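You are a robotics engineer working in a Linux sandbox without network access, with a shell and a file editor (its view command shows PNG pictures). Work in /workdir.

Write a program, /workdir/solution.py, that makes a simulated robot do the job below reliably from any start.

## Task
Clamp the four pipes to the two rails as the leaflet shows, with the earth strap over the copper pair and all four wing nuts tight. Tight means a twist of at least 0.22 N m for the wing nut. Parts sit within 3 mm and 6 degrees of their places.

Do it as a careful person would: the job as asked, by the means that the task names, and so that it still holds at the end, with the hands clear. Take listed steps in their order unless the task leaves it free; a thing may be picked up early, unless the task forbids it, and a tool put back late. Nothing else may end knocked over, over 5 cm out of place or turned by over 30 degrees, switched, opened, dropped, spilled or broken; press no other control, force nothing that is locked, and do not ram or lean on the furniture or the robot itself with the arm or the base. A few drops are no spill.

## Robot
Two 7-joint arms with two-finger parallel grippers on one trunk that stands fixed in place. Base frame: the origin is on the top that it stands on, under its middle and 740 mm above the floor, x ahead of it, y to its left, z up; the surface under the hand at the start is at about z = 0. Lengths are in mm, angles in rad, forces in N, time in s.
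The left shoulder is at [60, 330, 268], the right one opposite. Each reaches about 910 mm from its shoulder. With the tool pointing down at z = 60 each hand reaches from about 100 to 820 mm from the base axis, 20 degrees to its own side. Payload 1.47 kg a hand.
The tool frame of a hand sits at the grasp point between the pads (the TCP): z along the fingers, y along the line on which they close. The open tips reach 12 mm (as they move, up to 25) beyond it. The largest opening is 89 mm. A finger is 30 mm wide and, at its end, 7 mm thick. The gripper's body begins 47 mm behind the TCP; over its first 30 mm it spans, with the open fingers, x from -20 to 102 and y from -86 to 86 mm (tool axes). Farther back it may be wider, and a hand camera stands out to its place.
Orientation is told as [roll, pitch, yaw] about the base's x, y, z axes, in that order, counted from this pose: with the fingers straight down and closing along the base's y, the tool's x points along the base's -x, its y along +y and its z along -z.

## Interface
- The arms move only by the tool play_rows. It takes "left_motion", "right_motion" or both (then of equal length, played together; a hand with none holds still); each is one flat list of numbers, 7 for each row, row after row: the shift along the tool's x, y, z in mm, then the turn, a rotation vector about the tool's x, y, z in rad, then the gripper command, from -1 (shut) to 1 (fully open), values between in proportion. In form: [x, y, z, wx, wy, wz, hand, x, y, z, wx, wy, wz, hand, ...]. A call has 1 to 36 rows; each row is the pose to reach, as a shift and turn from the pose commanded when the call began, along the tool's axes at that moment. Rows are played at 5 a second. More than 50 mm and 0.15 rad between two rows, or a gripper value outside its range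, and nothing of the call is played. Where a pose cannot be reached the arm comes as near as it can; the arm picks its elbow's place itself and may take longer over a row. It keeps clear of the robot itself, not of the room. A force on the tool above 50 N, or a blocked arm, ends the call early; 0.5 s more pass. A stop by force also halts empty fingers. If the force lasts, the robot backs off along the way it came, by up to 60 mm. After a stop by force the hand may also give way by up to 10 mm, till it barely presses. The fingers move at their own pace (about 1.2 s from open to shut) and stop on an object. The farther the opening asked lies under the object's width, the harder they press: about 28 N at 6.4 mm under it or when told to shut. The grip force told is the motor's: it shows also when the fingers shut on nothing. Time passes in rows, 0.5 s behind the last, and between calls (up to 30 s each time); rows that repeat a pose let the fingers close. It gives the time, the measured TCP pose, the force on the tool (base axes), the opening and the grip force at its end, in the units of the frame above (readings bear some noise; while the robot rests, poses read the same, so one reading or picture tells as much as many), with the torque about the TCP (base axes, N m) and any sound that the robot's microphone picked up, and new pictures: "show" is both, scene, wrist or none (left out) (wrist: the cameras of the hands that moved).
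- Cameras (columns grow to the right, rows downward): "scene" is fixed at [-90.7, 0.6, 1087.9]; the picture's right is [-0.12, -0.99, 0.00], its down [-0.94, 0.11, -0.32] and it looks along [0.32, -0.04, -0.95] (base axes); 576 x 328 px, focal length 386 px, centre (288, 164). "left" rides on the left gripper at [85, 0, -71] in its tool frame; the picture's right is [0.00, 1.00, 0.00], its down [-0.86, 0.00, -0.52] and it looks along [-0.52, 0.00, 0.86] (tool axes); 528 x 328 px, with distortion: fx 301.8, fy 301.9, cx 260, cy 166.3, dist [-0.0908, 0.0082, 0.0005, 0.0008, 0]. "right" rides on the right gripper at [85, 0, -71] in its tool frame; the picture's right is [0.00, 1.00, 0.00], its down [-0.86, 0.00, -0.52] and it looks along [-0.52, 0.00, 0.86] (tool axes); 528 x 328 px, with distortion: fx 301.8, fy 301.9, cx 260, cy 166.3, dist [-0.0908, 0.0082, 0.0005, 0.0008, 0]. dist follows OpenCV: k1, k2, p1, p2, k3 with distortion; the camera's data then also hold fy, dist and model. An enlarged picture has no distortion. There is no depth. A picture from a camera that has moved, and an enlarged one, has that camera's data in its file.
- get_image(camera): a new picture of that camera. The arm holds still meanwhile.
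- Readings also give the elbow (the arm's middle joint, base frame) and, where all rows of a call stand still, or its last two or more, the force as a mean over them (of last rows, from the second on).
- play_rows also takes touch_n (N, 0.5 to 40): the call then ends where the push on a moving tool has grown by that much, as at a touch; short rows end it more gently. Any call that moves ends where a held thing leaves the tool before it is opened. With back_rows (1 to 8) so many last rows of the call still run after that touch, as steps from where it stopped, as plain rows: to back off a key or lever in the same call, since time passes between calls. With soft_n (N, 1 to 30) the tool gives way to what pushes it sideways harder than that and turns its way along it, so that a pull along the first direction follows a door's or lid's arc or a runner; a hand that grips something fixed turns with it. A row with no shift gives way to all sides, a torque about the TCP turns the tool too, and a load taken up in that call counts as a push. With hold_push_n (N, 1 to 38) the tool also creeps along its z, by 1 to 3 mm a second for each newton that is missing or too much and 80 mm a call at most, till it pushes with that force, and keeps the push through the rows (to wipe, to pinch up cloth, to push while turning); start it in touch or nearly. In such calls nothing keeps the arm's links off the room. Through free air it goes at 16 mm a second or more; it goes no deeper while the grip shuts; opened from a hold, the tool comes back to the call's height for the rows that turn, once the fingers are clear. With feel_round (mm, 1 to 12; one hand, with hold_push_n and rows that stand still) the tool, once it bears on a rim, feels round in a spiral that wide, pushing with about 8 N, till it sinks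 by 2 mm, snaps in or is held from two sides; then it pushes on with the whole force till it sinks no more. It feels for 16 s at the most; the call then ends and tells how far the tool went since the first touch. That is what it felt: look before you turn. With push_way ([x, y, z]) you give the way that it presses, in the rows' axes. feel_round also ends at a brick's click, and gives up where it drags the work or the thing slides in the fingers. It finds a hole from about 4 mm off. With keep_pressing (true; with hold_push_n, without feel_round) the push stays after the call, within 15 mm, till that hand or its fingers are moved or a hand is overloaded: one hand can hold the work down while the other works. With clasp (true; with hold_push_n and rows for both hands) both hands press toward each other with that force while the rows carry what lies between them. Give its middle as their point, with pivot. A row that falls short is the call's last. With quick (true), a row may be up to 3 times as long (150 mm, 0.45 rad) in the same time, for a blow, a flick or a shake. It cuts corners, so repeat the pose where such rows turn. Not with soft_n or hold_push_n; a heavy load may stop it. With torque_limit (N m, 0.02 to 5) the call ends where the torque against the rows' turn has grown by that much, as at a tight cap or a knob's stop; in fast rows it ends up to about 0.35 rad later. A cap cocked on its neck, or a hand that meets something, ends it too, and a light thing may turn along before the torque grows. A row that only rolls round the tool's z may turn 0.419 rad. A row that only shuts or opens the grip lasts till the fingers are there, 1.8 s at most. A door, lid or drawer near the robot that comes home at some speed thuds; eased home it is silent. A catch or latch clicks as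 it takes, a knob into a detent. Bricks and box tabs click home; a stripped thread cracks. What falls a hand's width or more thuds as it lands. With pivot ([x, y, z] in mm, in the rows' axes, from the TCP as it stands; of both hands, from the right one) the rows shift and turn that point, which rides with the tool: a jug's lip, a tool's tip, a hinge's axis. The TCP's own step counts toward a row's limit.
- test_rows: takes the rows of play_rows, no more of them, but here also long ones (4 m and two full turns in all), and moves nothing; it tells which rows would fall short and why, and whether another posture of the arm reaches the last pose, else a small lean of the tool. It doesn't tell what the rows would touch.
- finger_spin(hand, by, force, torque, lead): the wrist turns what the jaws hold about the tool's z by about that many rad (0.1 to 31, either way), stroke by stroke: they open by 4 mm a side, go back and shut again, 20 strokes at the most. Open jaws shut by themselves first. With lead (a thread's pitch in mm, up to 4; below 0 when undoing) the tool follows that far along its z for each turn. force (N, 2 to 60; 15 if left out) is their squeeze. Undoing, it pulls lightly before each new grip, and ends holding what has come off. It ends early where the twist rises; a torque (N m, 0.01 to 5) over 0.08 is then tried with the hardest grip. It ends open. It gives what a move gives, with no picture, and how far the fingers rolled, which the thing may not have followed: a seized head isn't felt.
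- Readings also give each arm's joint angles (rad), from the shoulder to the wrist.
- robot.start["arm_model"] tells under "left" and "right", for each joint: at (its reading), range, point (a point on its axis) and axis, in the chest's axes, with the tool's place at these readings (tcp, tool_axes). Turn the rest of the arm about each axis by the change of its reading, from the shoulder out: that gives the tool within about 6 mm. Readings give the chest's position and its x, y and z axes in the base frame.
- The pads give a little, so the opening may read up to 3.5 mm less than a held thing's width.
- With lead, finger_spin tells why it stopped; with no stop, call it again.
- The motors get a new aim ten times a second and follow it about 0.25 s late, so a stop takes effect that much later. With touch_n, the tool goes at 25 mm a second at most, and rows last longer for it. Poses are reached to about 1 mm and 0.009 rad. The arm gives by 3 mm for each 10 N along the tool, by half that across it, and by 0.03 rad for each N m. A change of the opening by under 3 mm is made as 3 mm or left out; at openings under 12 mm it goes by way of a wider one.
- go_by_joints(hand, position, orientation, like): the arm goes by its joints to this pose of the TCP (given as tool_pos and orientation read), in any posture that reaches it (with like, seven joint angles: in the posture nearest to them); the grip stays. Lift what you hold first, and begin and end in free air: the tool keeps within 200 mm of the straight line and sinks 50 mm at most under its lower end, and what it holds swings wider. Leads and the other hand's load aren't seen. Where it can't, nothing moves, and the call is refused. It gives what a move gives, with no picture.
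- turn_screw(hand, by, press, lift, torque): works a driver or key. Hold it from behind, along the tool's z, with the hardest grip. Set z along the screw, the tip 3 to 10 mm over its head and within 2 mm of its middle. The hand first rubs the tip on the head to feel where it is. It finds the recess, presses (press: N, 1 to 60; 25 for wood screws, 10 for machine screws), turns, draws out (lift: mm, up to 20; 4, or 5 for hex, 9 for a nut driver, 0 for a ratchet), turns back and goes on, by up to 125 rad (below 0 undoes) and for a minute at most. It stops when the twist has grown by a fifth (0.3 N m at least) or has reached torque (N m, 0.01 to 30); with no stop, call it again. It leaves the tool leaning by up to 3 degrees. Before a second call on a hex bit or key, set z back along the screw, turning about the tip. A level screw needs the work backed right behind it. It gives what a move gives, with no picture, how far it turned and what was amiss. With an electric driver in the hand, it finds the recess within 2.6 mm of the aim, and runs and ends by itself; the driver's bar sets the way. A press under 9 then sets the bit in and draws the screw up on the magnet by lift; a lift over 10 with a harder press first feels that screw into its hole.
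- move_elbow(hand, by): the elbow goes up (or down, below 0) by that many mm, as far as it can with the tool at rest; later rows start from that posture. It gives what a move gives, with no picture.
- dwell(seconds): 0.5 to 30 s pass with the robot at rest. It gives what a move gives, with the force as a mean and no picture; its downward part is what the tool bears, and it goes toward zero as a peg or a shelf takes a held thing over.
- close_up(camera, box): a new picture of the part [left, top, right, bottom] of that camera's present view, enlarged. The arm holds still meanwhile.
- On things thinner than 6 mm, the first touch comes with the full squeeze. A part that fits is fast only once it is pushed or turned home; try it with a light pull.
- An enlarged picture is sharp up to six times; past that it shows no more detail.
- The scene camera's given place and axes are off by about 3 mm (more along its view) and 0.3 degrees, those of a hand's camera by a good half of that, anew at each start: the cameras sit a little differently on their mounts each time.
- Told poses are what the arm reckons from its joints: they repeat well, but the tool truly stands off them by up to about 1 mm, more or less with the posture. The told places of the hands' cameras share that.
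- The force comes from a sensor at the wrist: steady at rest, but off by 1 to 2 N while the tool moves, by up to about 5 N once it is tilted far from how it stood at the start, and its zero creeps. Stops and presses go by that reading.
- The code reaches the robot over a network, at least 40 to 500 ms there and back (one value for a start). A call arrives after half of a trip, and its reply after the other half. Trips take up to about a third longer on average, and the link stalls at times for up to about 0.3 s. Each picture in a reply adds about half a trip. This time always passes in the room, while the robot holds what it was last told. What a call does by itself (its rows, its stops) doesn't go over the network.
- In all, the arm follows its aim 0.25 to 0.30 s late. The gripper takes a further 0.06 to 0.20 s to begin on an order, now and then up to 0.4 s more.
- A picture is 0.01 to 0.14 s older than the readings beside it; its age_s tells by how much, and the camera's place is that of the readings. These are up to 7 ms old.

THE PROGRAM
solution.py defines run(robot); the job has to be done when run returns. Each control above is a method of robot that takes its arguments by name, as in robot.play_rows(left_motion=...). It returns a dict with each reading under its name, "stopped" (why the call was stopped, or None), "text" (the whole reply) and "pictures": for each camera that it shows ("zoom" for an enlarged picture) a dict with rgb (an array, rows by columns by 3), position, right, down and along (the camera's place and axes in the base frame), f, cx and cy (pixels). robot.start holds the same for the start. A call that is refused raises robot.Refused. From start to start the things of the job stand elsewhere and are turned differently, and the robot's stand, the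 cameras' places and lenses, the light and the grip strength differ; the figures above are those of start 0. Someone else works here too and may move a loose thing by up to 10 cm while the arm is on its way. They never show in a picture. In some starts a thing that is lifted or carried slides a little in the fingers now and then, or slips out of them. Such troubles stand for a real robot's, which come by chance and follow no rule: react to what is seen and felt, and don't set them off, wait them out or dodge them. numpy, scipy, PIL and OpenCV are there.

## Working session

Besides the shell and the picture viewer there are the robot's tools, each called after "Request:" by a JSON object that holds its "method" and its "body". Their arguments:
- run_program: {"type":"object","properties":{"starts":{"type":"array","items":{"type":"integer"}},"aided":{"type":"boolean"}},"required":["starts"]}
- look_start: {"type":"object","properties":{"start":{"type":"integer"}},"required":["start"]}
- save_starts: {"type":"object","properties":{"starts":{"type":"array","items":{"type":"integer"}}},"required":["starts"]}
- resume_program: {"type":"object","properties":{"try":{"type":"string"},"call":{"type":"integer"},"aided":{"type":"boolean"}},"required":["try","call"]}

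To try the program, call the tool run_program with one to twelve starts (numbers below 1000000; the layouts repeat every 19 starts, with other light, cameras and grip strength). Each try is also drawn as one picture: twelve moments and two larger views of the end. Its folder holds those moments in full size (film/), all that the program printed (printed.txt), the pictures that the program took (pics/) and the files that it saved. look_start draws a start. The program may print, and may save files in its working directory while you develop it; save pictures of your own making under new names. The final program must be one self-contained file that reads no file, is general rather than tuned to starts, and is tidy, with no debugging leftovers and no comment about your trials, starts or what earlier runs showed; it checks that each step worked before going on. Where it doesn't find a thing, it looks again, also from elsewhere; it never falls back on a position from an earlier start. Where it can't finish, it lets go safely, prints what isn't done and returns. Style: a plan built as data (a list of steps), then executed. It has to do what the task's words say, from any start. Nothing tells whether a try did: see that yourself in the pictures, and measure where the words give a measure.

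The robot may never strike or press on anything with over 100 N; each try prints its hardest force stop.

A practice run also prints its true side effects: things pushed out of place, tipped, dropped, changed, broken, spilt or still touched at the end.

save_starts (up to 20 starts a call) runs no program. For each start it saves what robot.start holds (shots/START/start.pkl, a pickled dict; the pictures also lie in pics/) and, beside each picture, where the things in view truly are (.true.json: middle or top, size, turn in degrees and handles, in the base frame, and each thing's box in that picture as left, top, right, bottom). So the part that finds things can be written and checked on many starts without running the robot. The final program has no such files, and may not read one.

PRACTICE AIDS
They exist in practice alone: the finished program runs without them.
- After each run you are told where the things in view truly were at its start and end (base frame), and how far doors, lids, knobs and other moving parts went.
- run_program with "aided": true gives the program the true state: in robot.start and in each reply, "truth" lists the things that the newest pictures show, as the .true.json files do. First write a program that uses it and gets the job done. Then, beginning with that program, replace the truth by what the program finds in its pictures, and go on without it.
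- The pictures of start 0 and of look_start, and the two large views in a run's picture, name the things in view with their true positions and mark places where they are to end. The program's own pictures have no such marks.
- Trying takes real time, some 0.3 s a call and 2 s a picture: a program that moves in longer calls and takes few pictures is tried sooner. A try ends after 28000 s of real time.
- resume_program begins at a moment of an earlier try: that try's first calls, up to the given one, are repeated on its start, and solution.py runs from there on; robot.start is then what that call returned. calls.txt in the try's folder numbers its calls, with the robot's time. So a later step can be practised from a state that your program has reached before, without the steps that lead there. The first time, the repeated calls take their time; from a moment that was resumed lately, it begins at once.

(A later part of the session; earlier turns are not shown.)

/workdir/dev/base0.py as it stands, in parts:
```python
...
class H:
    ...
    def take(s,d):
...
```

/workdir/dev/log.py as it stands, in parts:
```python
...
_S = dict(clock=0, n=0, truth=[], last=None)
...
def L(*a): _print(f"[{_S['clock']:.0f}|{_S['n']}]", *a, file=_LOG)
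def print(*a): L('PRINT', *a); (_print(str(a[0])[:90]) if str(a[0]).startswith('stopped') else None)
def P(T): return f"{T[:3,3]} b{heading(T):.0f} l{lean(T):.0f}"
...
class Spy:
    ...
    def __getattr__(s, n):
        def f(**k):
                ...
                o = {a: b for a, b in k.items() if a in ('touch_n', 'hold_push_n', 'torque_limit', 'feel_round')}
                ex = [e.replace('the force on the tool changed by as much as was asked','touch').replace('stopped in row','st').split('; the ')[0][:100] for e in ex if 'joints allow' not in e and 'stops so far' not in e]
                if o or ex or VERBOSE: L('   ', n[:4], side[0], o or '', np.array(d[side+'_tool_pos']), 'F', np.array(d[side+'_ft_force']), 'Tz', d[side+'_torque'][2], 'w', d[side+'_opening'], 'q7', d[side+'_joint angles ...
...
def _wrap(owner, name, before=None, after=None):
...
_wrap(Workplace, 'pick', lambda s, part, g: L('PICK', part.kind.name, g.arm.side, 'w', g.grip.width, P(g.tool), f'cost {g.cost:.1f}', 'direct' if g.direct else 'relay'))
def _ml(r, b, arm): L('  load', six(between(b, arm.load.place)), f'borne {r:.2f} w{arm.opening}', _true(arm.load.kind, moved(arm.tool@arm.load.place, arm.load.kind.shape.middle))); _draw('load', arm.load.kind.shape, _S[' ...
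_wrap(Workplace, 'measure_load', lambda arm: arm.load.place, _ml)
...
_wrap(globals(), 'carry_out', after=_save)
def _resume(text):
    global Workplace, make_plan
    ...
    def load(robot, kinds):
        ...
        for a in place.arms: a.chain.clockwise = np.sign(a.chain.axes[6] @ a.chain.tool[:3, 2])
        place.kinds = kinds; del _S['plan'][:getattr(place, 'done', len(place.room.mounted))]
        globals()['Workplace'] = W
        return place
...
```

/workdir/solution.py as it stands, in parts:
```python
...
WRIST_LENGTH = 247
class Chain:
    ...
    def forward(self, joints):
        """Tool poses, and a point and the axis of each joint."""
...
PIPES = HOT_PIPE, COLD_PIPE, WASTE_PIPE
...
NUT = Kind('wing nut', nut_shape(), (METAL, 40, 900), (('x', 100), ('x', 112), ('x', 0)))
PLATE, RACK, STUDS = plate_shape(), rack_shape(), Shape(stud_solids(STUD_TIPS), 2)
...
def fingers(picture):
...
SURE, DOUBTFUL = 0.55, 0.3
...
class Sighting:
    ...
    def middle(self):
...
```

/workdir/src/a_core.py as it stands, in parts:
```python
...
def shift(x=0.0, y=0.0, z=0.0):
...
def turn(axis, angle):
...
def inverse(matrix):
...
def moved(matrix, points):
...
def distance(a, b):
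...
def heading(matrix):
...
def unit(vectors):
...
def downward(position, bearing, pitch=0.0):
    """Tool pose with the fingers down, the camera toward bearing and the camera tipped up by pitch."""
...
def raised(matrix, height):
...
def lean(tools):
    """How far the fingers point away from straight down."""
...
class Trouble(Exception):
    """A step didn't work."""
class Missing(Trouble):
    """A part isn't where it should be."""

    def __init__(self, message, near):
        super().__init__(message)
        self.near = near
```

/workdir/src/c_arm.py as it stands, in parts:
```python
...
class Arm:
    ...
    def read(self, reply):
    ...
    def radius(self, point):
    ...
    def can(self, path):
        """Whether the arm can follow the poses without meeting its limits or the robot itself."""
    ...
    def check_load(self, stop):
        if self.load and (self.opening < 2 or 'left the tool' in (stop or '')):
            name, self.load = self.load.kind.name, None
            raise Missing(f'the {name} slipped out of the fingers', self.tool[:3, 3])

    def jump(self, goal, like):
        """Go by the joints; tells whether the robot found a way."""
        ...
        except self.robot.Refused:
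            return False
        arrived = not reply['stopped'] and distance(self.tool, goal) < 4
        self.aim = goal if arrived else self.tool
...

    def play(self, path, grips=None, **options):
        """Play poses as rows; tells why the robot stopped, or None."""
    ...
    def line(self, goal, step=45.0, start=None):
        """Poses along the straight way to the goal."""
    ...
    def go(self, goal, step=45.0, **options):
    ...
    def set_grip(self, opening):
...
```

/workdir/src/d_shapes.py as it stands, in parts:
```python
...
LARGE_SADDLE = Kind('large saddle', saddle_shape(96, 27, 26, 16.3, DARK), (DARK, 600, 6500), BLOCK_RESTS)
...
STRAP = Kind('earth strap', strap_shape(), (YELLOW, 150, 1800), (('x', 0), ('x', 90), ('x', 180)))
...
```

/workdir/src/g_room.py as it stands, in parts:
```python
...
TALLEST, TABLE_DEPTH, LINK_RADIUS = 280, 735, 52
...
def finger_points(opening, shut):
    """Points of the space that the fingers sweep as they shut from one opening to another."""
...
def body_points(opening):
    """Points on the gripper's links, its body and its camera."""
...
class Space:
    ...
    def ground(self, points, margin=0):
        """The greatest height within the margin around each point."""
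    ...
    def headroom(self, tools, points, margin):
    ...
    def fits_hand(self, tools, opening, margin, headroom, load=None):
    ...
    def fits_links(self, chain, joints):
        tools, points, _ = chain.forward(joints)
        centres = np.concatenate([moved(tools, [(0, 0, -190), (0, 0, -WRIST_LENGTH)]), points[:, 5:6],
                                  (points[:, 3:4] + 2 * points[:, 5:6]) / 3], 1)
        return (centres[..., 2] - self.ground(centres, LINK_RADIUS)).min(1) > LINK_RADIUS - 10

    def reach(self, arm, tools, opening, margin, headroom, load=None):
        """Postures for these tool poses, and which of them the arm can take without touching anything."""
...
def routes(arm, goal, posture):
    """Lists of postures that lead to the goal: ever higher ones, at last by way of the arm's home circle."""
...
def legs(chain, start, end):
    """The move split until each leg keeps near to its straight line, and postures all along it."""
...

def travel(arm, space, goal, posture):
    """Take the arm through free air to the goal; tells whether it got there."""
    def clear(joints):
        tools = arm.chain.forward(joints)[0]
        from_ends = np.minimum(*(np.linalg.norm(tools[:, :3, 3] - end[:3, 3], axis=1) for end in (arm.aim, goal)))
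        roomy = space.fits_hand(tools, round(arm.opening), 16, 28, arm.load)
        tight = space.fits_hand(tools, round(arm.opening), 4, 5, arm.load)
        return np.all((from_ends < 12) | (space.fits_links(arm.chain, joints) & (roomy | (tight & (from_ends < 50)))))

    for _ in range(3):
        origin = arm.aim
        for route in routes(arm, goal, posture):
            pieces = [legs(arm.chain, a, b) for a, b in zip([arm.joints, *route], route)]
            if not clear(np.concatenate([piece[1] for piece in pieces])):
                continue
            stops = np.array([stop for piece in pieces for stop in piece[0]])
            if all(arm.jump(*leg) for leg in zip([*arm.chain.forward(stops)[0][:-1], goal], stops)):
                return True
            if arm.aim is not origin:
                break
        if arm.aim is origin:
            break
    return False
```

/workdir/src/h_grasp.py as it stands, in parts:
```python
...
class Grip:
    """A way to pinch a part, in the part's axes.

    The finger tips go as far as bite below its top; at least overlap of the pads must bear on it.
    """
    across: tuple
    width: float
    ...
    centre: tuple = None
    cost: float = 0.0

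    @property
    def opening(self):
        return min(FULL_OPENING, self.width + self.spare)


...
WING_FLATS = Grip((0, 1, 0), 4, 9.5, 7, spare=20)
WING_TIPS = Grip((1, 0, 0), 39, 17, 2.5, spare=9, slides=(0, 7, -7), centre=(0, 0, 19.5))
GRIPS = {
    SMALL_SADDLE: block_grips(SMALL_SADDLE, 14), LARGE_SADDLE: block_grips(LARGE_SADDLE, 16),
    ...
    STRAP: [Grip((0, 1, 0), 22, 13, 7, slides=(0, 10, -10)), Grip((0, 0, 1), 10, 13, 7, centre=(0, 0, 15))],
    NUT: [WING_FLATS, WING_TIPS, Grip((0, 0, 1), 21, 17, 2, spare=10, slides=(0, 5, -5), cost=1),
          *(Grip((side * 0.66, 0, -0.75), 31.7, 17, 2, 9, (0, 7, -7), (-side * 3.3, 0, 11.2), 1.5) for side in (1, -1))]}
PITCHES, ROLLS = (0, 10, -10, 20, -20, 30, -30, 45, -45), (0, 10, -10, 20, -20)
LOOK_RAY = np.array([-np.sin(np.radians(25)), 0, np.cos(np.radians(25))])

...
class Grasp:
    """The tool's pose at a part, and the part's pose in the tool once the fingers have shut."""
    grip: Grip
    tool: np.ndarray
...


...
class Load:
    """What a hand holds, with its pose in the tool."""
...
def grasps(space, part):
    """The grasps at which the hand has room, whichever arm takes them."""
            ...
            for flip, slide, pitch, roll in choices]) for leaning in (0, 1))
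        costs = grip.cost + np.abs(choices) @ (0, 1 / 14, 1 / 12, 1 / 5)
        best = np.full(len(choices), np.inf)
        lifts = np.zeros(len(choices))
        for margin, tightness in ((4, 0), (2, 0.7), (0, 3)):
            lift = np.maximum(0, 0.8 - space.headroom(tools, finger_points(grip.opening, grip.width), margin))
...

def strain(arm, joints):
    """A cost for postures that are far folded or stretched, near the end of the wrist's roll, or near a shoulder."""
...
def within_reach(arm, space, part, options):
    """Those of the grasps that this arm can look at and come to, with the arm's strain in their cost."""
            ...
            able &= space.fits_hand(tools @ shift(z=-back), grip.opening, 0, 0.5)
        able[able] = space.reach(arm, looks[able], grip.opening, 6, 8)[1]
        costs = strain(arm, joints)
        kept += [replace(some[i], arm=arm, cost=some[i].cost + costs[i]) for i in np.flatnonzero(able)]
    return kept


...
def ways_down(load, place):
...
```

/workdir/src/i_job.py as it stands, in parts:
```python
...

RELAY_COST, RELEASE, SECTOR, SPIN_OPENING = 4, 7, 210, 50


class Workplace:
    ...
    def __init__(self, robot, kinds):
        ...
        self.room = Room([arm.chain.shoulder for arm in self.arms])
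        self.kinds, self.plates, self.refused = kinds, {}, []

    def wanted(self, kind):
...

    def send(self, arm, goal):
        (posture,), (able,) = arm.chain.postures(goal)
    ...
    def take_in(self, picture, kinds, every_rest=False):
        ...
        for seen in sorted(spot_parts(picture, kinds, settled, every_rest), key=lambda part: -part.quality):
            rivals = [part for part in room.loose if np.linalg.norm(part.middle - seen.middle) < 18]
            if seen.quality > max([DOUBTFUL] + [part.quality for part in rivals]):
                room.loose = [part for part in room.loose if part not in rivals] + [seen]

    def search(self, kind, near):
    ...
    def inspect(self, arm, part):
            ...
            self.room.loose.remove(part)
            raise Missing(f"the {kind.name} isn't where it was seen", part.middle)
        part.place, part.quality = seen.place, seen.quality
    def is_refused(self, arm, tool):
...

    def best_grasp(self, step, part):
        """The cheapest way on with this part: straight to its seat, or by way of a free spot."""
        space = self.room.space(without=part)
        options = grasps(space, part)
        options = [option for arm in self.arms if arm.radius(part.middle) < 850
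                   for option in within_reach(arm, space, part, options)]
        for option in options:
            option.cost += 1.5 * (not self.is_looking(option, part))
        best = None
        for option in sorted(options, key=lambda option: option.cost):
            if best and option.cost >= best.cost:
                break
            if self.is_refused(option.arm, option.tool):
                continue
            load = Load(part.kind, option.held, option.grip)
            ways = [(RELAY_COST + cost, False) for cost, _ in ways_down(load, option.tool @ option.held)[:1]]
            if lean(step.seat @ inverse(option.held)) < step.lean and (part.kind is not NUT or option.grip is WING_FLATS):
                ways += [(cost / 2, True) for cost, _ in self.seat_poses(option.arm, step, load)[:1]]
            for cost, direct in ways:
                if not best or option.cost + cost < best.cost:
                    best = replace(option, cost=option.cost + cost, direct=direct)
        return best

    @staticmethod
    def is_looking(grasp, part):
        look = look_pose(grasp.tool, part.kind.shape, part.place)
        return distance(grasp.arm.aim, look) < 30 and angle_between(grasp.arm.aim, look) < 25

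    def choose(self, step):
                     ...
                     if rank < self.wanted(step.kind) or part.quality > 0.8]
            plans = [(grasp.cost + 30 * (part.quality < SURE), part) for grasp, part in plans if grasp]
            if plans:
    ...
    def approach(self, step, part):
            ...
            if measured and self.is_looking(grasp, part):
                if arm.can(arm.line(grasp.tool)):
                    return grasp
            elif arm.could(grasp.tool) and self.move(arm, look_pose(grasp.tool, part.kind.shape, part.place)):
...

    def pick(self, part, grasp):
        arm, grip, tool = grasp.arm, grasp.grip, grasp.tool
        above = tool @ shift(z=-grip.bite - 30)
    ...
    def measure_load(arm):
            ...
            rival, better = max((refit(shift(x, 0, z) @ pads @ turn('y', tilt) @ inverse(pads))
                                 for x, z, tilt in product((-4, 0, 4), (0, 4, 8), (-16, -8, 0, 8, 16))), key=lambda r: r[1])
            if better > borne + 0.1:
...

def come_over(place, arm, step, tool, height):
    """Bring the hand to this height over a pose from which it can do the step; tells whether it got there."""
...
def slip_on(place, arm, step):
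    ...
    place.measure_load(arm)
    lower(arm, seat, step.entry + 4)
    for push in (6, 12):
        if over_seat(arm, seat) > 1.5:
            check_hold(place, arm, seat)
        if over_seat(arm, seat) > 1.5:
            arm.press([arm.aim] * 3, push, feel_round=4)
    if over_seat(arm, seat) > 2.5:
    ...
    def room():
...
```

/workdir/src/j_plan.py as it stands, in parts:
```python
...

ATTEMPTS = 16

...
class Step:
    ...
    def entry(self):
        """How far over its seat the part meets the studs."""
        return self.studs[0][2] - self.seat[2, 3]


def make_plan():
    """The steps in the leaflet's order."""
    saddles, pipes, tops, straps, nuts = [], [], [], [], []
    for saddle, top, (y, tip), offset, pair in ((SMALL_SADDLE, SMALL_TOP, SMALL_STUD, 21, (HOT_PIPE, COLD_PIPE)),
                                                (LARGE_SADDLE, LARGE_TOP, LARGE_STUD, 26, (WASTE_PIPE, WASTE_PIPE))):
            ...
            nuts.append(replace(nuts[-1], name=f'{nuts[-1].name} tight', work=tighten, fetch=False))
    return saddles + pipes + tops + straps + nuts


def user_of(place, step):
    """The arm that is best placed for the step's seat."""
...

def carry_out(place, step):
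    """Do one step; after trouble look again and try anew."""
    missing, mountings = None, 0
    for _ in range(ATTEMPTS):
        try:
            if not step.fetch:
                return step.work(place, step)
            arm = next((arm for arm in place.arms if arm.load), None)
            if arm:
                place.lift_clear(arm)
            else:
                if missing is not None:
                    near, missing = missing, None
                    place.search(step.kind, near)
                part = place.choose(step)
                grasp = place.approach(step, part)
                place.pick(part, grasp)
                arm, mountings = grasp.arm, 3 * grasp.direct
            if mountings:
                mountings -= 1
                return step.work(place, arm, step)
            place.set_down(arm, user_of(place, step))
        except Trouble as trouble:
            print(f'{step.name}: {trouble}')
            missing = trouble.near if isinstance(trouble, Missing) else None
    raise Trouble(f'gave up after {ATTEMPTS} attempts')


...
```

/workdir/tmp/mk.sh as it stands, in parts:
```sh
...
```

```bash
cd /workdir; cp -r src src_033; cat tmp/sub.py; cat > tmp/ed1.py <<'E'
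exec(open('/workdir/tmp/sub.py').read())
# --- core
sub('src/a_core.py','''    def __init__(self, message, near):
        super().__init__(message)
        self.near = near
''','''    def __init__(self, message, kind, near):
        super().__init__(message)
        self.kind, self.near = kind, near
''')
sub('src/c_arm.py','''            name, self.load = self.load.kind.name, None
            raise Missing(f'the {name} slipped out of the fingers', self.tool[:3, 3])''','''            kind, self.load = self.load.kind, None
            raise Missing(f'the {kind.name} slipped out of the fingers', kind, self.tool[:3, 3])''')
# --- room
sub('src/g_room.py','''        tools, points, _ = chain.forward(joints)
        centres = np.concatenate([moved(tools, [(0, 0, -190), (0, 0, -WRIST_LENGTH)]), points[:, 5:6],
                                  (points[:, 3:4] + 2 * points[:, 5:6]) / 3], 1)
        return (centres[..., 2] - self.ground(centres, LINK_RADIUS)).min(1) > LINK_RADIUS - 10
''','''        """Whether the flange, the two ends of the wrist and the forearm stay clear."""
        tools, points, axes = chain.forward(joints)
        elbow, wrist, across = points[:, 3:4], points[:, 5:6], 20 * axes[:, 5:6]
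        centres = np.concatenate([moved(tools, [(0, 0, -190), (0, 0, -WRIST_LENGTH)]), wrist - across, wrist + across,
                                  (elbow + 2 * wrist) / 3], 1)
        return (centres[..., 2] - self.ground(centres, LINK_RADIUS) > (45, 60, 100, 100, 70)).all(1)
''')
between_('src/g_room.py','def travel(','    return False\n','''def travel(arm, space, goal, posture):
    """Take the arm through free air to the goal, by a roomy way if there is one; tells whether it got there."""
    def clearance(joints):
        tools, opening = arm.chain.forward(joints)[0], round(arm.opening)
        from_ends = np.minimum(*(np.linalg.norm(tools[:, :3, 3] - end[:3, 3], axis=1) for end in (arm.aim, goal)))
        grades = sum(space.fits_hand(tools, opening, *room, arm.load).astype(int) for room in ((4, 5), (8, 12), (16, 28)))
        grades = np.where((from_ends < 50) & (grades > 0), 3, grades) * space.fits_links(arm.chain, joints)
        return np.where(from_ends < 12, 3, grades).min()

    def ways():
        narrow = []
        for route in routes(arm, goal, posture):
            pieces = [legs(arm.chain, a, b) for a, b in zip([arm.joints, *route], route)]
            grade = clearance(np.concatenate([piece[1] for piece in pieces]))
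            stops = np.array([stop for piece in pieces for stop in piece[0]])
            if grade == 3:
                yield stops
            elif grade:
                narrow.append((grade, stops))
        yield from (stops for _, stops in sorted(narrow, key=lambda way: -way[0]))

    for _ in range(4):
        origin = arm.aim
        for stops in ways():
            if all(arm.jump(*leg) for leg in zip([*arm.chain.forward(stops)[0][:-1], goal], stops)):
                return True
            if arm.aim is not origin:
                break
        if arm.aim is origin and not slip_out(arm, space):
            break
    return False


def slip_out(arm, space):
    """Feel the way up and outward from a cramped pose; tells whether the hand moved."""
    opening, origin = round(arm.opening), arm.aim
    if space.fits_hand(origin, opening, 16, 28, arm.load) and space.fits_links(arm.chain, arm.joints[None])[0]:
        return False
    offsets = [(x, y, z) for x, y, z in product((0, 60, -60), (0, 60, -60), (40, 80))]
    paths = np.array([[shift(*np.multiply(offset, i / 8)) @ origin for i in range(1, 9)] for offset in offsets])
    rooms = sum(space.fits_hand(paths, opening, *room, arm.load).sum(1) for room in ((0, 0), (4, 5), (16, 28)))
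    for path in paths[np.argsort(-rooms, kind='stable')[:5]]:
        if arm.can(list(path)):
            arm.play(list(path), touch_n=4)
            break
    return distance(arm.aim, origin) > 10
''')
# --- grasps
sub('src/h_grasp.py','''    The finger tips go as far as bite below its top; at least overlap of the pads must bear on it.
''','''    The finger tips go as far as bite below its top; at least overlap of the pads must bear on it.
    A touchy grip suffers more when the hand leans.
''')
sub('src/h_grasp.py','''    cost: float = 0.0

    @property
    def opening''','''    cost: float = 0.0
    touchy: float = 1.0

    @property
    def opening''')
sub('src/h_grasp.py','''slides=(0, 7, -7), centre=(0, 0, 19.5))
''','''slides=(0, 7, -7), centre=(0, 0, 19.5), touchy=2.7)
PUSH = Grip((0, 1, 0), 0, 0, 0, spare=0, cost=12)
''')
sub('src/h_grasp.py','''slides=(0, 5, -5), cost=1),
          *(Grip((side * 0.66, 0, -0.75), 31.7, 17, 2, 9, (0, 7, -7), (-side * 3.3, 0, 11.2), 1.5) for side in (1, -1))]}''','''slides=(0, 5, -5), cost=12),
          *(Grip((side * 0.66, 0, -0.75), 31.7, 17, 2, 9, (0, 7, -7), (-side * 3.3, 0, 11.2), 12) for side in (1, -1))]}''')
sub('src/h_grasp.py','''    """The tool's pose at a part, and the part's pose in the tool once the fingers have shut."""
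''','''    """The tool's pose at a part, and either the part's pose in the shut fingers or the way it is pushed."""
''')
sub('src/h_grasp.py','''    cost: float
    arm: Arm = None
''','''    cost: float
    push: tuple = (0, 0, 0)
    arm: Arm = None
''')
sub('src/h_grasp.py','''grip.cost + np.abs(choices) @ (0, 1 / 14, 1 / 12, 1 / 5)''','''grip.cost + np.abs(choices) @ (0, 1 / 14, grip.touchy / 12, grip.touchy / 2.5)''')
sub('src/h_grasp.py','''((4, 0), (2, 0.7), (0, 3))''','''((4, 0), (2, 1), (0, 7))''')
sub('src/h_grasp.py','''def strain(arm, joints):''','''def awkwardness(space, arms, outlines):
    """A cost for how hard a part is to take from each of these places, given as the corners of the part."""
    middles = outlines.mean(1)
    cramped = sum(cost * (space.ground(outlines, margin).max(1) > height)
                  for margin, height, cost in ((8, 0, 3), (18, 0, 3), (30, 20, 2), (60, 40, 2)))
    radii = np.array([[arm.radius(middle) for middle in middles] for arm in arms])
    return (cramped + np.interp(radii, (100, 190, 260, 560, 700), (10, 3, 0, 0, 6)).min(0)
            + np.interp(middles[:, 0], (0, 120), (8, 0)))


def pushes(space, arms, part):
    """Strokes of the shut fingers that slide a part along the table to where it is easier to take."""
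    corners, tips = moved(part.place, part.kind.shape.points[::2]), finger_points(0, 0)
    bottom, top = corners[:, 2].min(), corners[:, 2].max()
    lengths, found = np.arange(0, 171, 10), []
    for bearing in heading(part.place) + np.arange(0, 360, 30):
        frame = shift(*part.middle[:2]) @ turn('z', bearing)
        outlines = corners + lengths[:, None, None] * frame[:3, 0]
        free = np.cumprod(np.where(lengths < 20, True, space.ground(outlines, 2).max(1) < bottom + 1.5)) > 0
        if free.sum() < 5:
            continue
        costs = (PUSH.cost + awkwardness(space, arms, outlines) + lengths / 150)[free]
        rear = moved(inverse(frame), corners)[:, 0].min()
        for flip, ahead, aside in product((90, -90), (0, 15, 30, 45, -15), (0, 15, -15, 30, -30)):
            axes = turn('y', ahead) @ turn('x', aside) @ downward((0, 0, 0), flip)
            x, y, z = moved(axes, tips).T
            front, side = x[z < z.min() + top - bottom + 10].max(), y[z < z.min() + 4].mean()
            tool = frame @ shift(rear - PUSH_GAP - front, -side, bottom + 1.5 - z.min()) @ axes
            path = np.array([shift(*length * frame[:3, 0]) @ tool for length in lengths[free]])
            lifts = np.maximum.accumulate(np.maximum(0, 1.5 - space.headroom(path, tips, 2)))
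            able = (lifts < 0.3 * (top - bottom)) & (lengths[free] >= 40) & (np.cumprod(
                space.headroom(path, body_points(0), 6) > 3) > 0)
            if able.any():
                totals = np.where(able, costs + lifts / 2 + abs(ahead) / 20 + abs(aside) / 8, np.inf)
                i = totals.argmin()
                found.append(Grasp(PUSH, raised(tool, lifts[i]), None, totals[i], (lengths[i] + PUSH_GAP) * frame[:3, 0]))
    return found


def strain(arm, joints):''')
sub('src/h_grasp.py','''LOOK_RAY =''','''PUSH_GAP = 5
LOOK_RAY =''')
sub('src/h_grasp.py','''        able[able] = space.reach(arm, looks[able], grip.opening, 6, 8)[1]
''','''        able[able] = space.reach(arm, looks[able], grip.opening, 6, 8)[1]
        if grip is PUSH:
            ends = np.array([shift(*option.push) @ option.tool for option in some])
            able[able] = space.reach(arm, ends[able], 0, 0, 0.5)[1]
''')
# --- job
sub('src/i_job.py','''        self.kinds, self.plates, self.refused = kinds, {}, []
''','''        self.kinds, self.plates, self.refused, self.mishaps = kinds, {}, [], []
''')
sub('src/i_job.py','''isn't where it was seen", part.middle)''','''isn't where it was seen", kind, part.middle)''')
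between_('src/i_job.py','    def best_grasp(','        return best\n','''    def best_grasp(self, step, part):
        """The cheapest way on with this part: straight to the step's seat, by way of a free spot, or a push."""
        space = self.room.space(without=part)
        setback = 4 * sum(np.linalg.norm(spot - part.middle) < 25 for spot in self.mishaps)
        best = None
        for option in self.ranked(space, part, grasps(space, part)):
            if best and option.cost + setback >= best.cost:
                break
            load = Load(part.kind, option.held, option.grip)
            ways = [(RELAY_COST + cost, False) for cost, _ in ways_down(load, option.tool @ option.held)[:1]]
            if step.accepts(load):
                ways += [(cost / 2, True) for cost, _ in self.seat_poses(option.arm, step, load)[:1]]
            for cost, direct in ways:
                if not best or option.cost + setback + cost < best.cost:
                    best = replace(option, cost=option.cost + setback + cost, direct=direct)
        if not best or best.cost > PUSH.cost:
            options = self.ranked(space, part, pushes(space, self.arms, part))[:1] + [best] * bool(best)
            best = min(options, key=lambda option: option.cost, default=None)
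        return best

    def ranked(self, space, part, options):
        """The options that an arm can take, the cheapest first."""
        options = [option for arm in self.arms if arm.radius(part.middle) < 850
                   for option in within_reach(arm, space, part, options) if not self.is_refused(arm, option.tool)]
        for option in options:
            option.cost += 1.5 * (not self.is_looking(option, part))
        return sorted(options, key=lambda option: option.cost)
''')
sub('src/i_job.py','''                if arm.can(arm.line(grasp.tool)):
                    return grasp''','''                if arm.can(arm.line(grasp.tool) + arm.line(shift(*grasp.push) @ grasp.tool, start=grasp.tool)):
                    return grasp''')
sub('src/i_job.py','''    def pick(self, part, grasp):
''','''    def take(self, step, part):
        """Pick the part up, or push it to where that can be done; gives the grasp."""
        grasp = self.approach(step, part)
        try:
            (self.push if grasp.grip is PUSH else self.pick)(part, grasp)
        except Trouble:
            self.refused.append((grasp.arm, grasp.tool))
            self.mishaps.append(part.middle)
            raise
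        return grasp

    @staticmethod
    def push(part, grasp):
        arm, tool, way = grasp.arm, grasp.tool, unit(grasp.push)
        arm.set_grip(0)
        arm.go(tool @ shift(z=-35))
        if not arm.go(tool, 5, touch_n=3):
            arm.go(shift(*grasp.push) @ tool, 5, touch_n=8)
        slid = max(0, (arm.tool - tool)[:3, 3] @ way - PUSH_GAP)
        part.place = shift(*slid * way) @ part.place
        behind = shift(*-min(slid, 4) * way) @ raised(arm.aim, 2)
        arm.play([behind, behind @ shift(z=-20), behind @ shift(z=-45)])
        arm.set_grip(SPIN_OPENING)
        if slid < 10:
            raise Trouble(f"the {part.kind.name} can't be pushed that way")

    def pick(self, part, grasp):
''')
sub('src/i_job.py','''                                 for x, z, tilt in product((-4, 0, 4), (0, 4, 8), (-16, -8, 0, 8, 16))), key=lambda r: r[1])''',
'''                                 for x, z, tilt in SLIDES), key=lambda result: result[1])''')
sub('src/i_job.py','''RELAY_COST, RELEASE, SECTOR, SPIN_OPENING = 4, 7, 210, 50
''','''RELAY_COST, RELEASE, SECTOR, SPIN_OPENING = 4, 7, 210, 50
SLIDES = [*product((-4, 0, 4), (0, 4, 8), (-16, -8, 0, 8, 16)), *product(range(-24, 25, 4), (0,), (0,))]
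''')
sub('src/i_job.py','''    lower(arm, seat, step.entry + 4)
    for push in (6, 12):
        if over_seat(arm, seat) > 1.5:
''','''    lower(arm, seat, step.entry + 4)
    if over_seat(arm, seat) > 1.5:
        arm.go(raised(arm.aim, -over_seat(arm, seat) - 3), 3, touch_n=6)
    for push in (6, 12):
        if over_seat(arm, seat) > 1.5:
''')
sub('src/i_job.py','''def come_over(place''','''def hemmed_in(place, part):
    """Whether a loose part lies so near the plate that the pipes, once they are on, leave no room for the fingers."""
    corners = moved(inverse(place.room.fixtures[-1][1]) @ part.place, part.kind.shape.corners)
    gap = np.linalg.norm(np.maximum(0, np.abs(corners[:, :2]) - PLATE.high[:2]), axis=1).min()
    lying_nut = part.kind is NUT and part.place[2, 2] < 0.5
    return part.kind not in PIPES and part.quality > SURE and gap < (55 if lying_nut else 25)


def make_room(place, step):
    """Move the parts that the pipes would hem in to free spots."""
    for _ in range(12):
        options = [(place.best_grasp(step, part), part) for part in place.room.loose if hemmed_in(place, part)]
        options = [(grasp.cost, part) for grasp, part in options if grasp and grasp.cost < 1.7 * PUSH.cost]
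        if not options:
            return
        arm = place.take(step, min(options, key=lambda option: option[0])[1]).arm
        if arm.load:
            place.set_down(arm, place.user_of(step))


def come_over(place''')
sub('src/i_job.py','''    def send(self, arm, goal):''','''    def user_of(self, step):
        """The arm that is best placed for the step's seat."""
        return min(self.plates, key=lambda arm: abs(arm.radius(moved(self.plates[arm], step.seat[:3, 3])) - 450))

    def send(self, arm, goal):''')
# --- plan
sub('src/j_plan.py','''        return self.studs[0][2] - self.seat[2, 3]
''','''        return self.studs[0][2] - self.seat[2, 3]

    def accepts(self, load):
        """Whether a part that is held this way can be mounted."""
        upright = lean(self.seat @ inverse(load.place)) < self.lean
        return load.kind is self.kind and upright and (load.kind is not NUT or load.grip is WING_FLATS)
''')
sub('src/j_plan.py','''    return saddles + pipes + tops + straps + nuts
''','''    room = Step('room beside the plate', None, make_room, shift(), fetch=False)
    return [*saddles, room, *pipes, *tops, *straps, *nuts]
''')
between_('src/j_plan.py','def user_of(',"attempts')\n",'''def carry_out(place, step):
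    """Do one step; after trouble look again and try anew."""
    place.refused, missing, mountings = [], None, 0
    for _ in range(ATTEMPTS):
        try:
            if missing:
                lost, missing = missing, None
                place.search(lost.kind, lost.near)
            arm = next((arm for arm in place.arms if arm.load), None)
            if arm:
                place.lift_clear(arm)
            elif not step.fetch:
                return step.work(place, step)
            else:
                grasp = place.take(step, place.choose(step))
                arm, mountings = grasp.arm, 3 * grasp.direct
            if mountings:
                mountings -= 1
                return step.work(place, arm, step)
            if arm.load:
                place.set_down(arm, place.user_of(step))
        except Trouble as trouble:
            print(f'{step.name}: {trouble}')
            missing = trouble if isinstance(trouble, Missing) else None
    if step.kind:
        raise Trouble(f'gave up after {ATTEMPTS} attempts')
''')
sub('src/j_plan.py','ATTEMPTS = 16','ATTEMPTS = 20')
sub('dev/log.py','''def _ml(''','''_wrap(Workplace, 'push', lambda part, g: L('PUSH', part.kind.name, g.arm.side, part.middle, P(g.tool), 'by', g.push, f'cost {g.cost:.1f}'))
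_wrap(globals(), 'slip_out', after=lambda r, b, arm, space: r and L('  SLIPPED OUT to', P(arm.aim)))
def _ml(''')
sub('dev/log.py',''' if 'joints allow' not in e and 'stops so far' not in e]''',''' if 'joints allow' not in e and 'stops so far' not in e and 'arm so far' not in e]
                if any('leant' in e or 'blocked' in e for e in ex): L('PRINT LEANT:', ex[0], d[side+'_joint angles'])''')
sub('dev/log.py','''        place.kinds = kinds; del''','''        place.mishaps = getattr(place, 'mishaps', [])
        place.kinds = kinds; del''')
E
python3 tmp/ed1.py && tmp/mk.sh log && python3 -c "import ast;ast.parse(open('solution.py').read())"
```

```text
def sub(f,a,b,n=1):
    f='/workdir/'+f;s=open(f).read(); assert a in s,(f,a); open(f,'w').write(s.replace(a,b) if n==0 else s.replace(a,b,n))
def between_(f,a,b,new):
    f='/workdir/'+f;s=open(f).read();i=s.index(a);j=s.index(b,i+1) if b else len(s);open(f,'w').write(s[:i]+new+s[j:])
2193 solution.pyTraceback (most recent call last):
  File "<string>", line 1, in <module>
    compile(open('solution.py').read(),'s','exec')
    ~~~~~~~^^^^^^^^^^^^^^^^^^^^^^^^^^^^^^^^^^^^^^^
  File "s", line 2059
    attempts')
            ^
SyntaxError: unterminated string literal (detected at line 2059)
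Traceback (most recent call last):
  File "<string>", line 1, in <module>
    import ast;ast.parse(open('solution.py').read())
               ~~~~~~~~~^^^^^^^^^^^^^^^^^^^^^^^^^^^^
SyntaxError: unterminated string literal (detected at line 2059)
```

```bash
cd /workdir; python3 - <<'E'
exec(open('/workdir/tmp/sub.py').read())
sub('src/j_plan.py',"attempts')\nattempts')\n","attempts')\n")
sub('src/g_room.py',"> 10\n    return False\n","> 10\n")
sub('src/i_job.py',"        return sorted(options, key=lambda option: option.cost)\n        return best\n","        return sorted(options, key=lambda option: option.cost)\n")
E
tmp/mk.sh log; echo; cd tmp; cat > t_push.py <<'E'
from st import *
import time
for run,n,kind in (('033_start13',2,LARGE_SADDLE),('033_start15',13,NUT),('033_start15',4,NUT),('033_start17',19,NUT),('033_start17',4,NUT),('033_start18',13,NUT),('033_start16',13,NUT),('033_start16',4,NUT),('033_start14',12,STRAP)):
    place,plan=state(run,n); place.mishaps=[]; place.refused=[]
    step=[s for s in plan if s.kind is kind][0]
    print(run,n)
    for part in place.room.loose:
        if part.kind is kind and part.quality>SURE:
            t=time.time(); g=place.best_grasp(step,part)
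            print('  ',part.middle[:2].round(),'hem' if hemmed_in(place,part) else '   ',g and (g.arm.side,g.grip.width,P(g.tool),round(g.cost,1),np.round(g.push).tolist()),f'{time.time()-t:.1f}s')
E
python3 t_push.py
```

```text
2190 solution.py

033_start13 2
   [236.  39.] hem ('right', np.float64(30.0), '[242.1  33.6  44.7] b137 l30', np.float64(11.8), [0, 0, 0]) 0.2s
   [  67. -107.]     ('left', np.float64(30.0), '[  66.7 -109.5   35.4] b-88 l10', np.float64(6.9), [0, 0, 0]) 0.3s
033_start15 13
   [ 207. -295.] hem ('left', 39, '[ 199.6 -290.    24.7] b147 l0', np.float64(12.3), [0, 0, 0]) 0.7s
   [ 231. -392.] hem None 0.3s
   [ 149. -383.]     ('right', 39, '[ 150.5 -395.9   28.7] b-82 l45', np.float64(17.5), [0, 0, 0]) 0.5s
   [ 191. -453.] hem ('right', 0, '[ 193.6 -421.8   26. ] b176 l30', np.float64(18.5), [-9.0, -125.0, 0.0]) 0.7s
033_start15 4
   [ 207. -295.] hem ('left', 39, '[ 199.6 -290.    24.7] b147 l0', np.float64(12.3), [0, 0, 0]) 0.8s
   [ 231. -392.] hem None 0.3s
   [ 149. -383.]     ('right', 39, '[ 150.5 -395.9   28.7] b-82 l45', np.float64(17.5), [0, 0, 0]) 0.6s
   [ 191. -453.] hem ('right', 0, '[ 193.6 -421.8   26. ] b176 l30', np.float64(18.4), [-8.0, -115.0, 0.0]) 0.8s
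033_start17 19
   [ 226. -516.] hem ('right', 31.7, '[ 218.1 -520.7   28.4] b14 l0', np.float64(27.9), [0, 0, 0]) 0.3s
   [ 19. 368.]     None 0.1s
033_start17 4
   [ 142. -230.]     ('left', 39, '[ 142.9 -220.7   24.7] b85 l0', np.float64(8.6), [0, 0, 0]) 0.3s
   [ 212. -297.] hem ('left', 39, '[ 202.9 -297.    24.7] b3 l0', np.float64(15.7), [0, 0, 0]) 0.7s
   [ 226. -516.] hem ('right', 0, '[ 239.6 -553.6   32.9] b30 l21', np.float64(23.1), [-28.0, 58.0, 0.0]) 0.4s
   [  76. -739.]     ('right', 39, '[  68.4 -742.5   24.7] b-155 l0', np.float64(7.6), [0, 0, 0]) 0.2s
   [ 19. 368.]     None 0.1s
033_start18 13
   [195. -91.] hem ('left', 39, '[191.6 -98.9  24.7] b-113 l0', np.float64(8.6), [0, 0, 0]) 0.3s
   [  39. -464.]     ('right', 0, '[  -0.4 -436.1   23.6] b-125 l45', np.float64(17.7), [143.0, -101.0, 0.0]) 0.8s
   [ 120. -446.]     ('right', 0, '[  90.5 -419.4   23.6] b-132 l45', np.float64(16.7), [101.0, -90.0, 0.0]) 0.7s
   [267. -45.] hem ('right', 39, '[267.1 -42.8  27.6] b79 l0', np.float64(10.4), [0, 0, 0]) 0.2s
   [ -4. -49.]     None 0.1s
033_start16 13
   [-31. -36.]     None 0.2s
   [717. -89.]     None 0.1s
   [ 193. -275.] hem ('left', 39, '[ 201.3 -277.9   24.7] b-19 l0', np.float64(8.6), [0, 0, 0]) 0.2s
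   [ 478. -282.] hem ('right', 0, '[ 475.7 -310.    26.8] b175 l15', np.float64(17.5), [8.0, 95.0, 0.0]) 0.4s
   [ 481. -376.] hem ('right', 0, '[ 468.8 -410.1   25.8] b-19 l0', np.float64(15.8), [15.0, 42.0, 0.0]) 0.4s
   [ 107. -446.]     ('right', 39, '[ 108.7 -455.1   29.3] b-81 l30', np.float64(14.6), [0, 0, 0]) 0.7s
   [-23.  37.]     None 0.2s
   [ 345. 1053.]     None 0.1s
033_start16 4
   [-31. -36.]     None 0.2s
   [717. -89.]     None 0.1s
   [ 193. -275.] hem ('left', 39, '[ 201.3 -277.9   24.7] b-19 l0', np.float64(8.6), [0, 0, 0]) 0.3s
   [ 478. -282.] hem ('right', 39, '[ 474.5 -273.9   27.8] b115 l0', np.float64(8.5), [0, 0, 0]) 0.3s
   [ 481. -376.] hem ('right', 39, '[ 474.  -381.6   24.7] b-139 l0', np.float64(8.1), [0, 0, 0]) 0.2s
   [ 107. -446.]     ('right', 39, '[ 108.7 -455.1   29.3] b-81 l30', np.float64(14.6), [0, 0, 0]) 0.7s
   [-23.  37.]     None 0.2s
   [ 345. 1053.]     None 0.1s
033_start14 12
   [  16. -130.]     ('left', 22, '[  21.9 -133.7   33.6] b119 l22', np.float64(10.5), [0, 0, 0]) 0.2s
```

```bash
cd /workdir; python3 - <<'E'
exec(open('/workdir/tmp/sub.py').read())
sub('src/i_job.py',"if grasp and grasp.cost < 1.7 * PUSH.cost]","if grasp]")
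sub('src/i_job.py',"""            rivals = [part for part in room.loose if np.linalg.norm(part.middle - seen.middle) < 18]
            if seen.quality > max([DOUBTFUL] + [part.quality for part in rivals]):
""","""            rivals = [part for part in room.loose if np.linalg.norm(part.middle - seen.middle) < 18]
            on_robot = any(np.linalg.norm(seen.middle[:2] - foot[:2, 3]) < 62 for _, foot in room.fixtures[:3])
            if not on_robot and seen.quality > max([DOUBTFUL] + [part.quality for part in rivals]):
""")
sub('dev/log.py',"def _resume(text):","def _resume(text, extra=0, count=99):")
sub('dev/log.py',"""        place.kinds = kinds; del _S['plan'][:getattr(place, 'done', len(place.room.mounted))]
""","""        place.done += extra
        place.kinds = kinds; del _S['plan'][:place.done]; del _S['plan'][count:]
""")
E
cat > tmp/res.sh <<'E'
#!/bin/bash
# tmp/res.sh RUN NN [extra [count]]: append resume from state NN of that run; prints the call number
f=$(ls /workdir/runs/$1/state$2_*.bin); echo "_resume('$(cat $f)', ${3:-0}, ${4:-99})" >> /workdir/solution.py; echo call $(basename $f .bin | cut -d_ -f2)
E
tmp/mk.sh log; tmp/res.sh 033_start15 04 0 1
```

```text
2192 solution.py
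call 167
```

Request:
{"method": "resume_program", "body": {"try": "033_start15", "call": 167, "aided": true}}

```text
start 15: the program ran to its end; ended at 529 s after 242 calls; force stops 0; side effects: none; picture: runs/034_start15/film.png
truly, at the start (base frame, mm): small clamp saddle middle [172.0, -565.0, 11.0], turned -75.0 degrees; small clamp top middle [575.0, -762.0, 11.0], turned -63.0 degrees; hot copper pipe middle [340.0, -197.0, 17.0], turned -90.0 degrees; small clamp saddle middle [293.0, -674.0, 11.0], turned 134.0 degrees; small clamp top middle [456.0, -611.0, 11.0], turned -94.0 degrees; cold copper pipe middle [340.0, -147.0, 17.0], turned -90.0 degrees; large clamp saddle middle [53.0, -579.0, 14.0], turned 72.0 degrees; large clamp top middle [112.0, -740.0, 13.0], turned 100.0 degrees; waste pipe middle [340.0, -92.0, 22.0], turned -90.0 degrees; large clamp saddle middle [203.0, -727.0, 14.0], turned -104.0 degrees; large clamp top middle [393.0, -755.0, 13.0], turned 123.0 degrees; waste pipe middle [340.0, -31.0, 22.0], turned -90.0 degrees; wing nut middle [150.0, -381.0, 7.0], turned 9.0 degrees; wing nut middle [204.0, -295.0, 7.0], turned -124.0 degrees; wing nut middle [233.0, -389.0, 7.0], turned 22.0 degrees; wing nut middle [193.0, -450.0, 7.0], turned -154.0 degrees
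truly, at the end (base frame, mm): small clamp saddle middle [406.0, -349.0, 32.0], turned -90.0 degrees; small clamp top middle [575.0, -762.0, 11.0], turned -63.0 degrees; hot copper pipe middle [340.0, -197.0, 17.0], turned -90.0 degrees; small clamp saddle middle [275.0, -349.0, 32.0], turned 90.0 degrees; small clamp top middle [440.0, -650.0, 11.0], turned -90.0 degrees; cold copper pipe middle [340.0, -147.0, 17.0], turned -90.0 degrees; large clamp saddle middle [405.0, -466.0, 35.0], turned 90.0 degrees; large clamp top middle [112.0, -740.0, 13.0], turned 100.0 degrees; waste pipe middle [340.0, -92.0, 22.0], turned -90.0 degrees; large clamp saddle middle [276.0, -467.0, 35.0], turned -90.0 degrees; large clamp top middle [393.0, -755.0, 13.0], turned 123.0 degrees; waste pipe middle [340.0, -31.0, 22.0], turned -90.0 degrees; earth strap middle [114.0, -96.0, 10.0], turned 87.0 degrees; wing nut middle [150.0, -381.0, 7.0], turned 9.0 degrees; wing nut middle [190.0, -211.0, 6.0], turned -168.0 degrees; wing nut middle [233.0, -389.0, 7.0], turned 22.0 degrees
end 529.3 409
```

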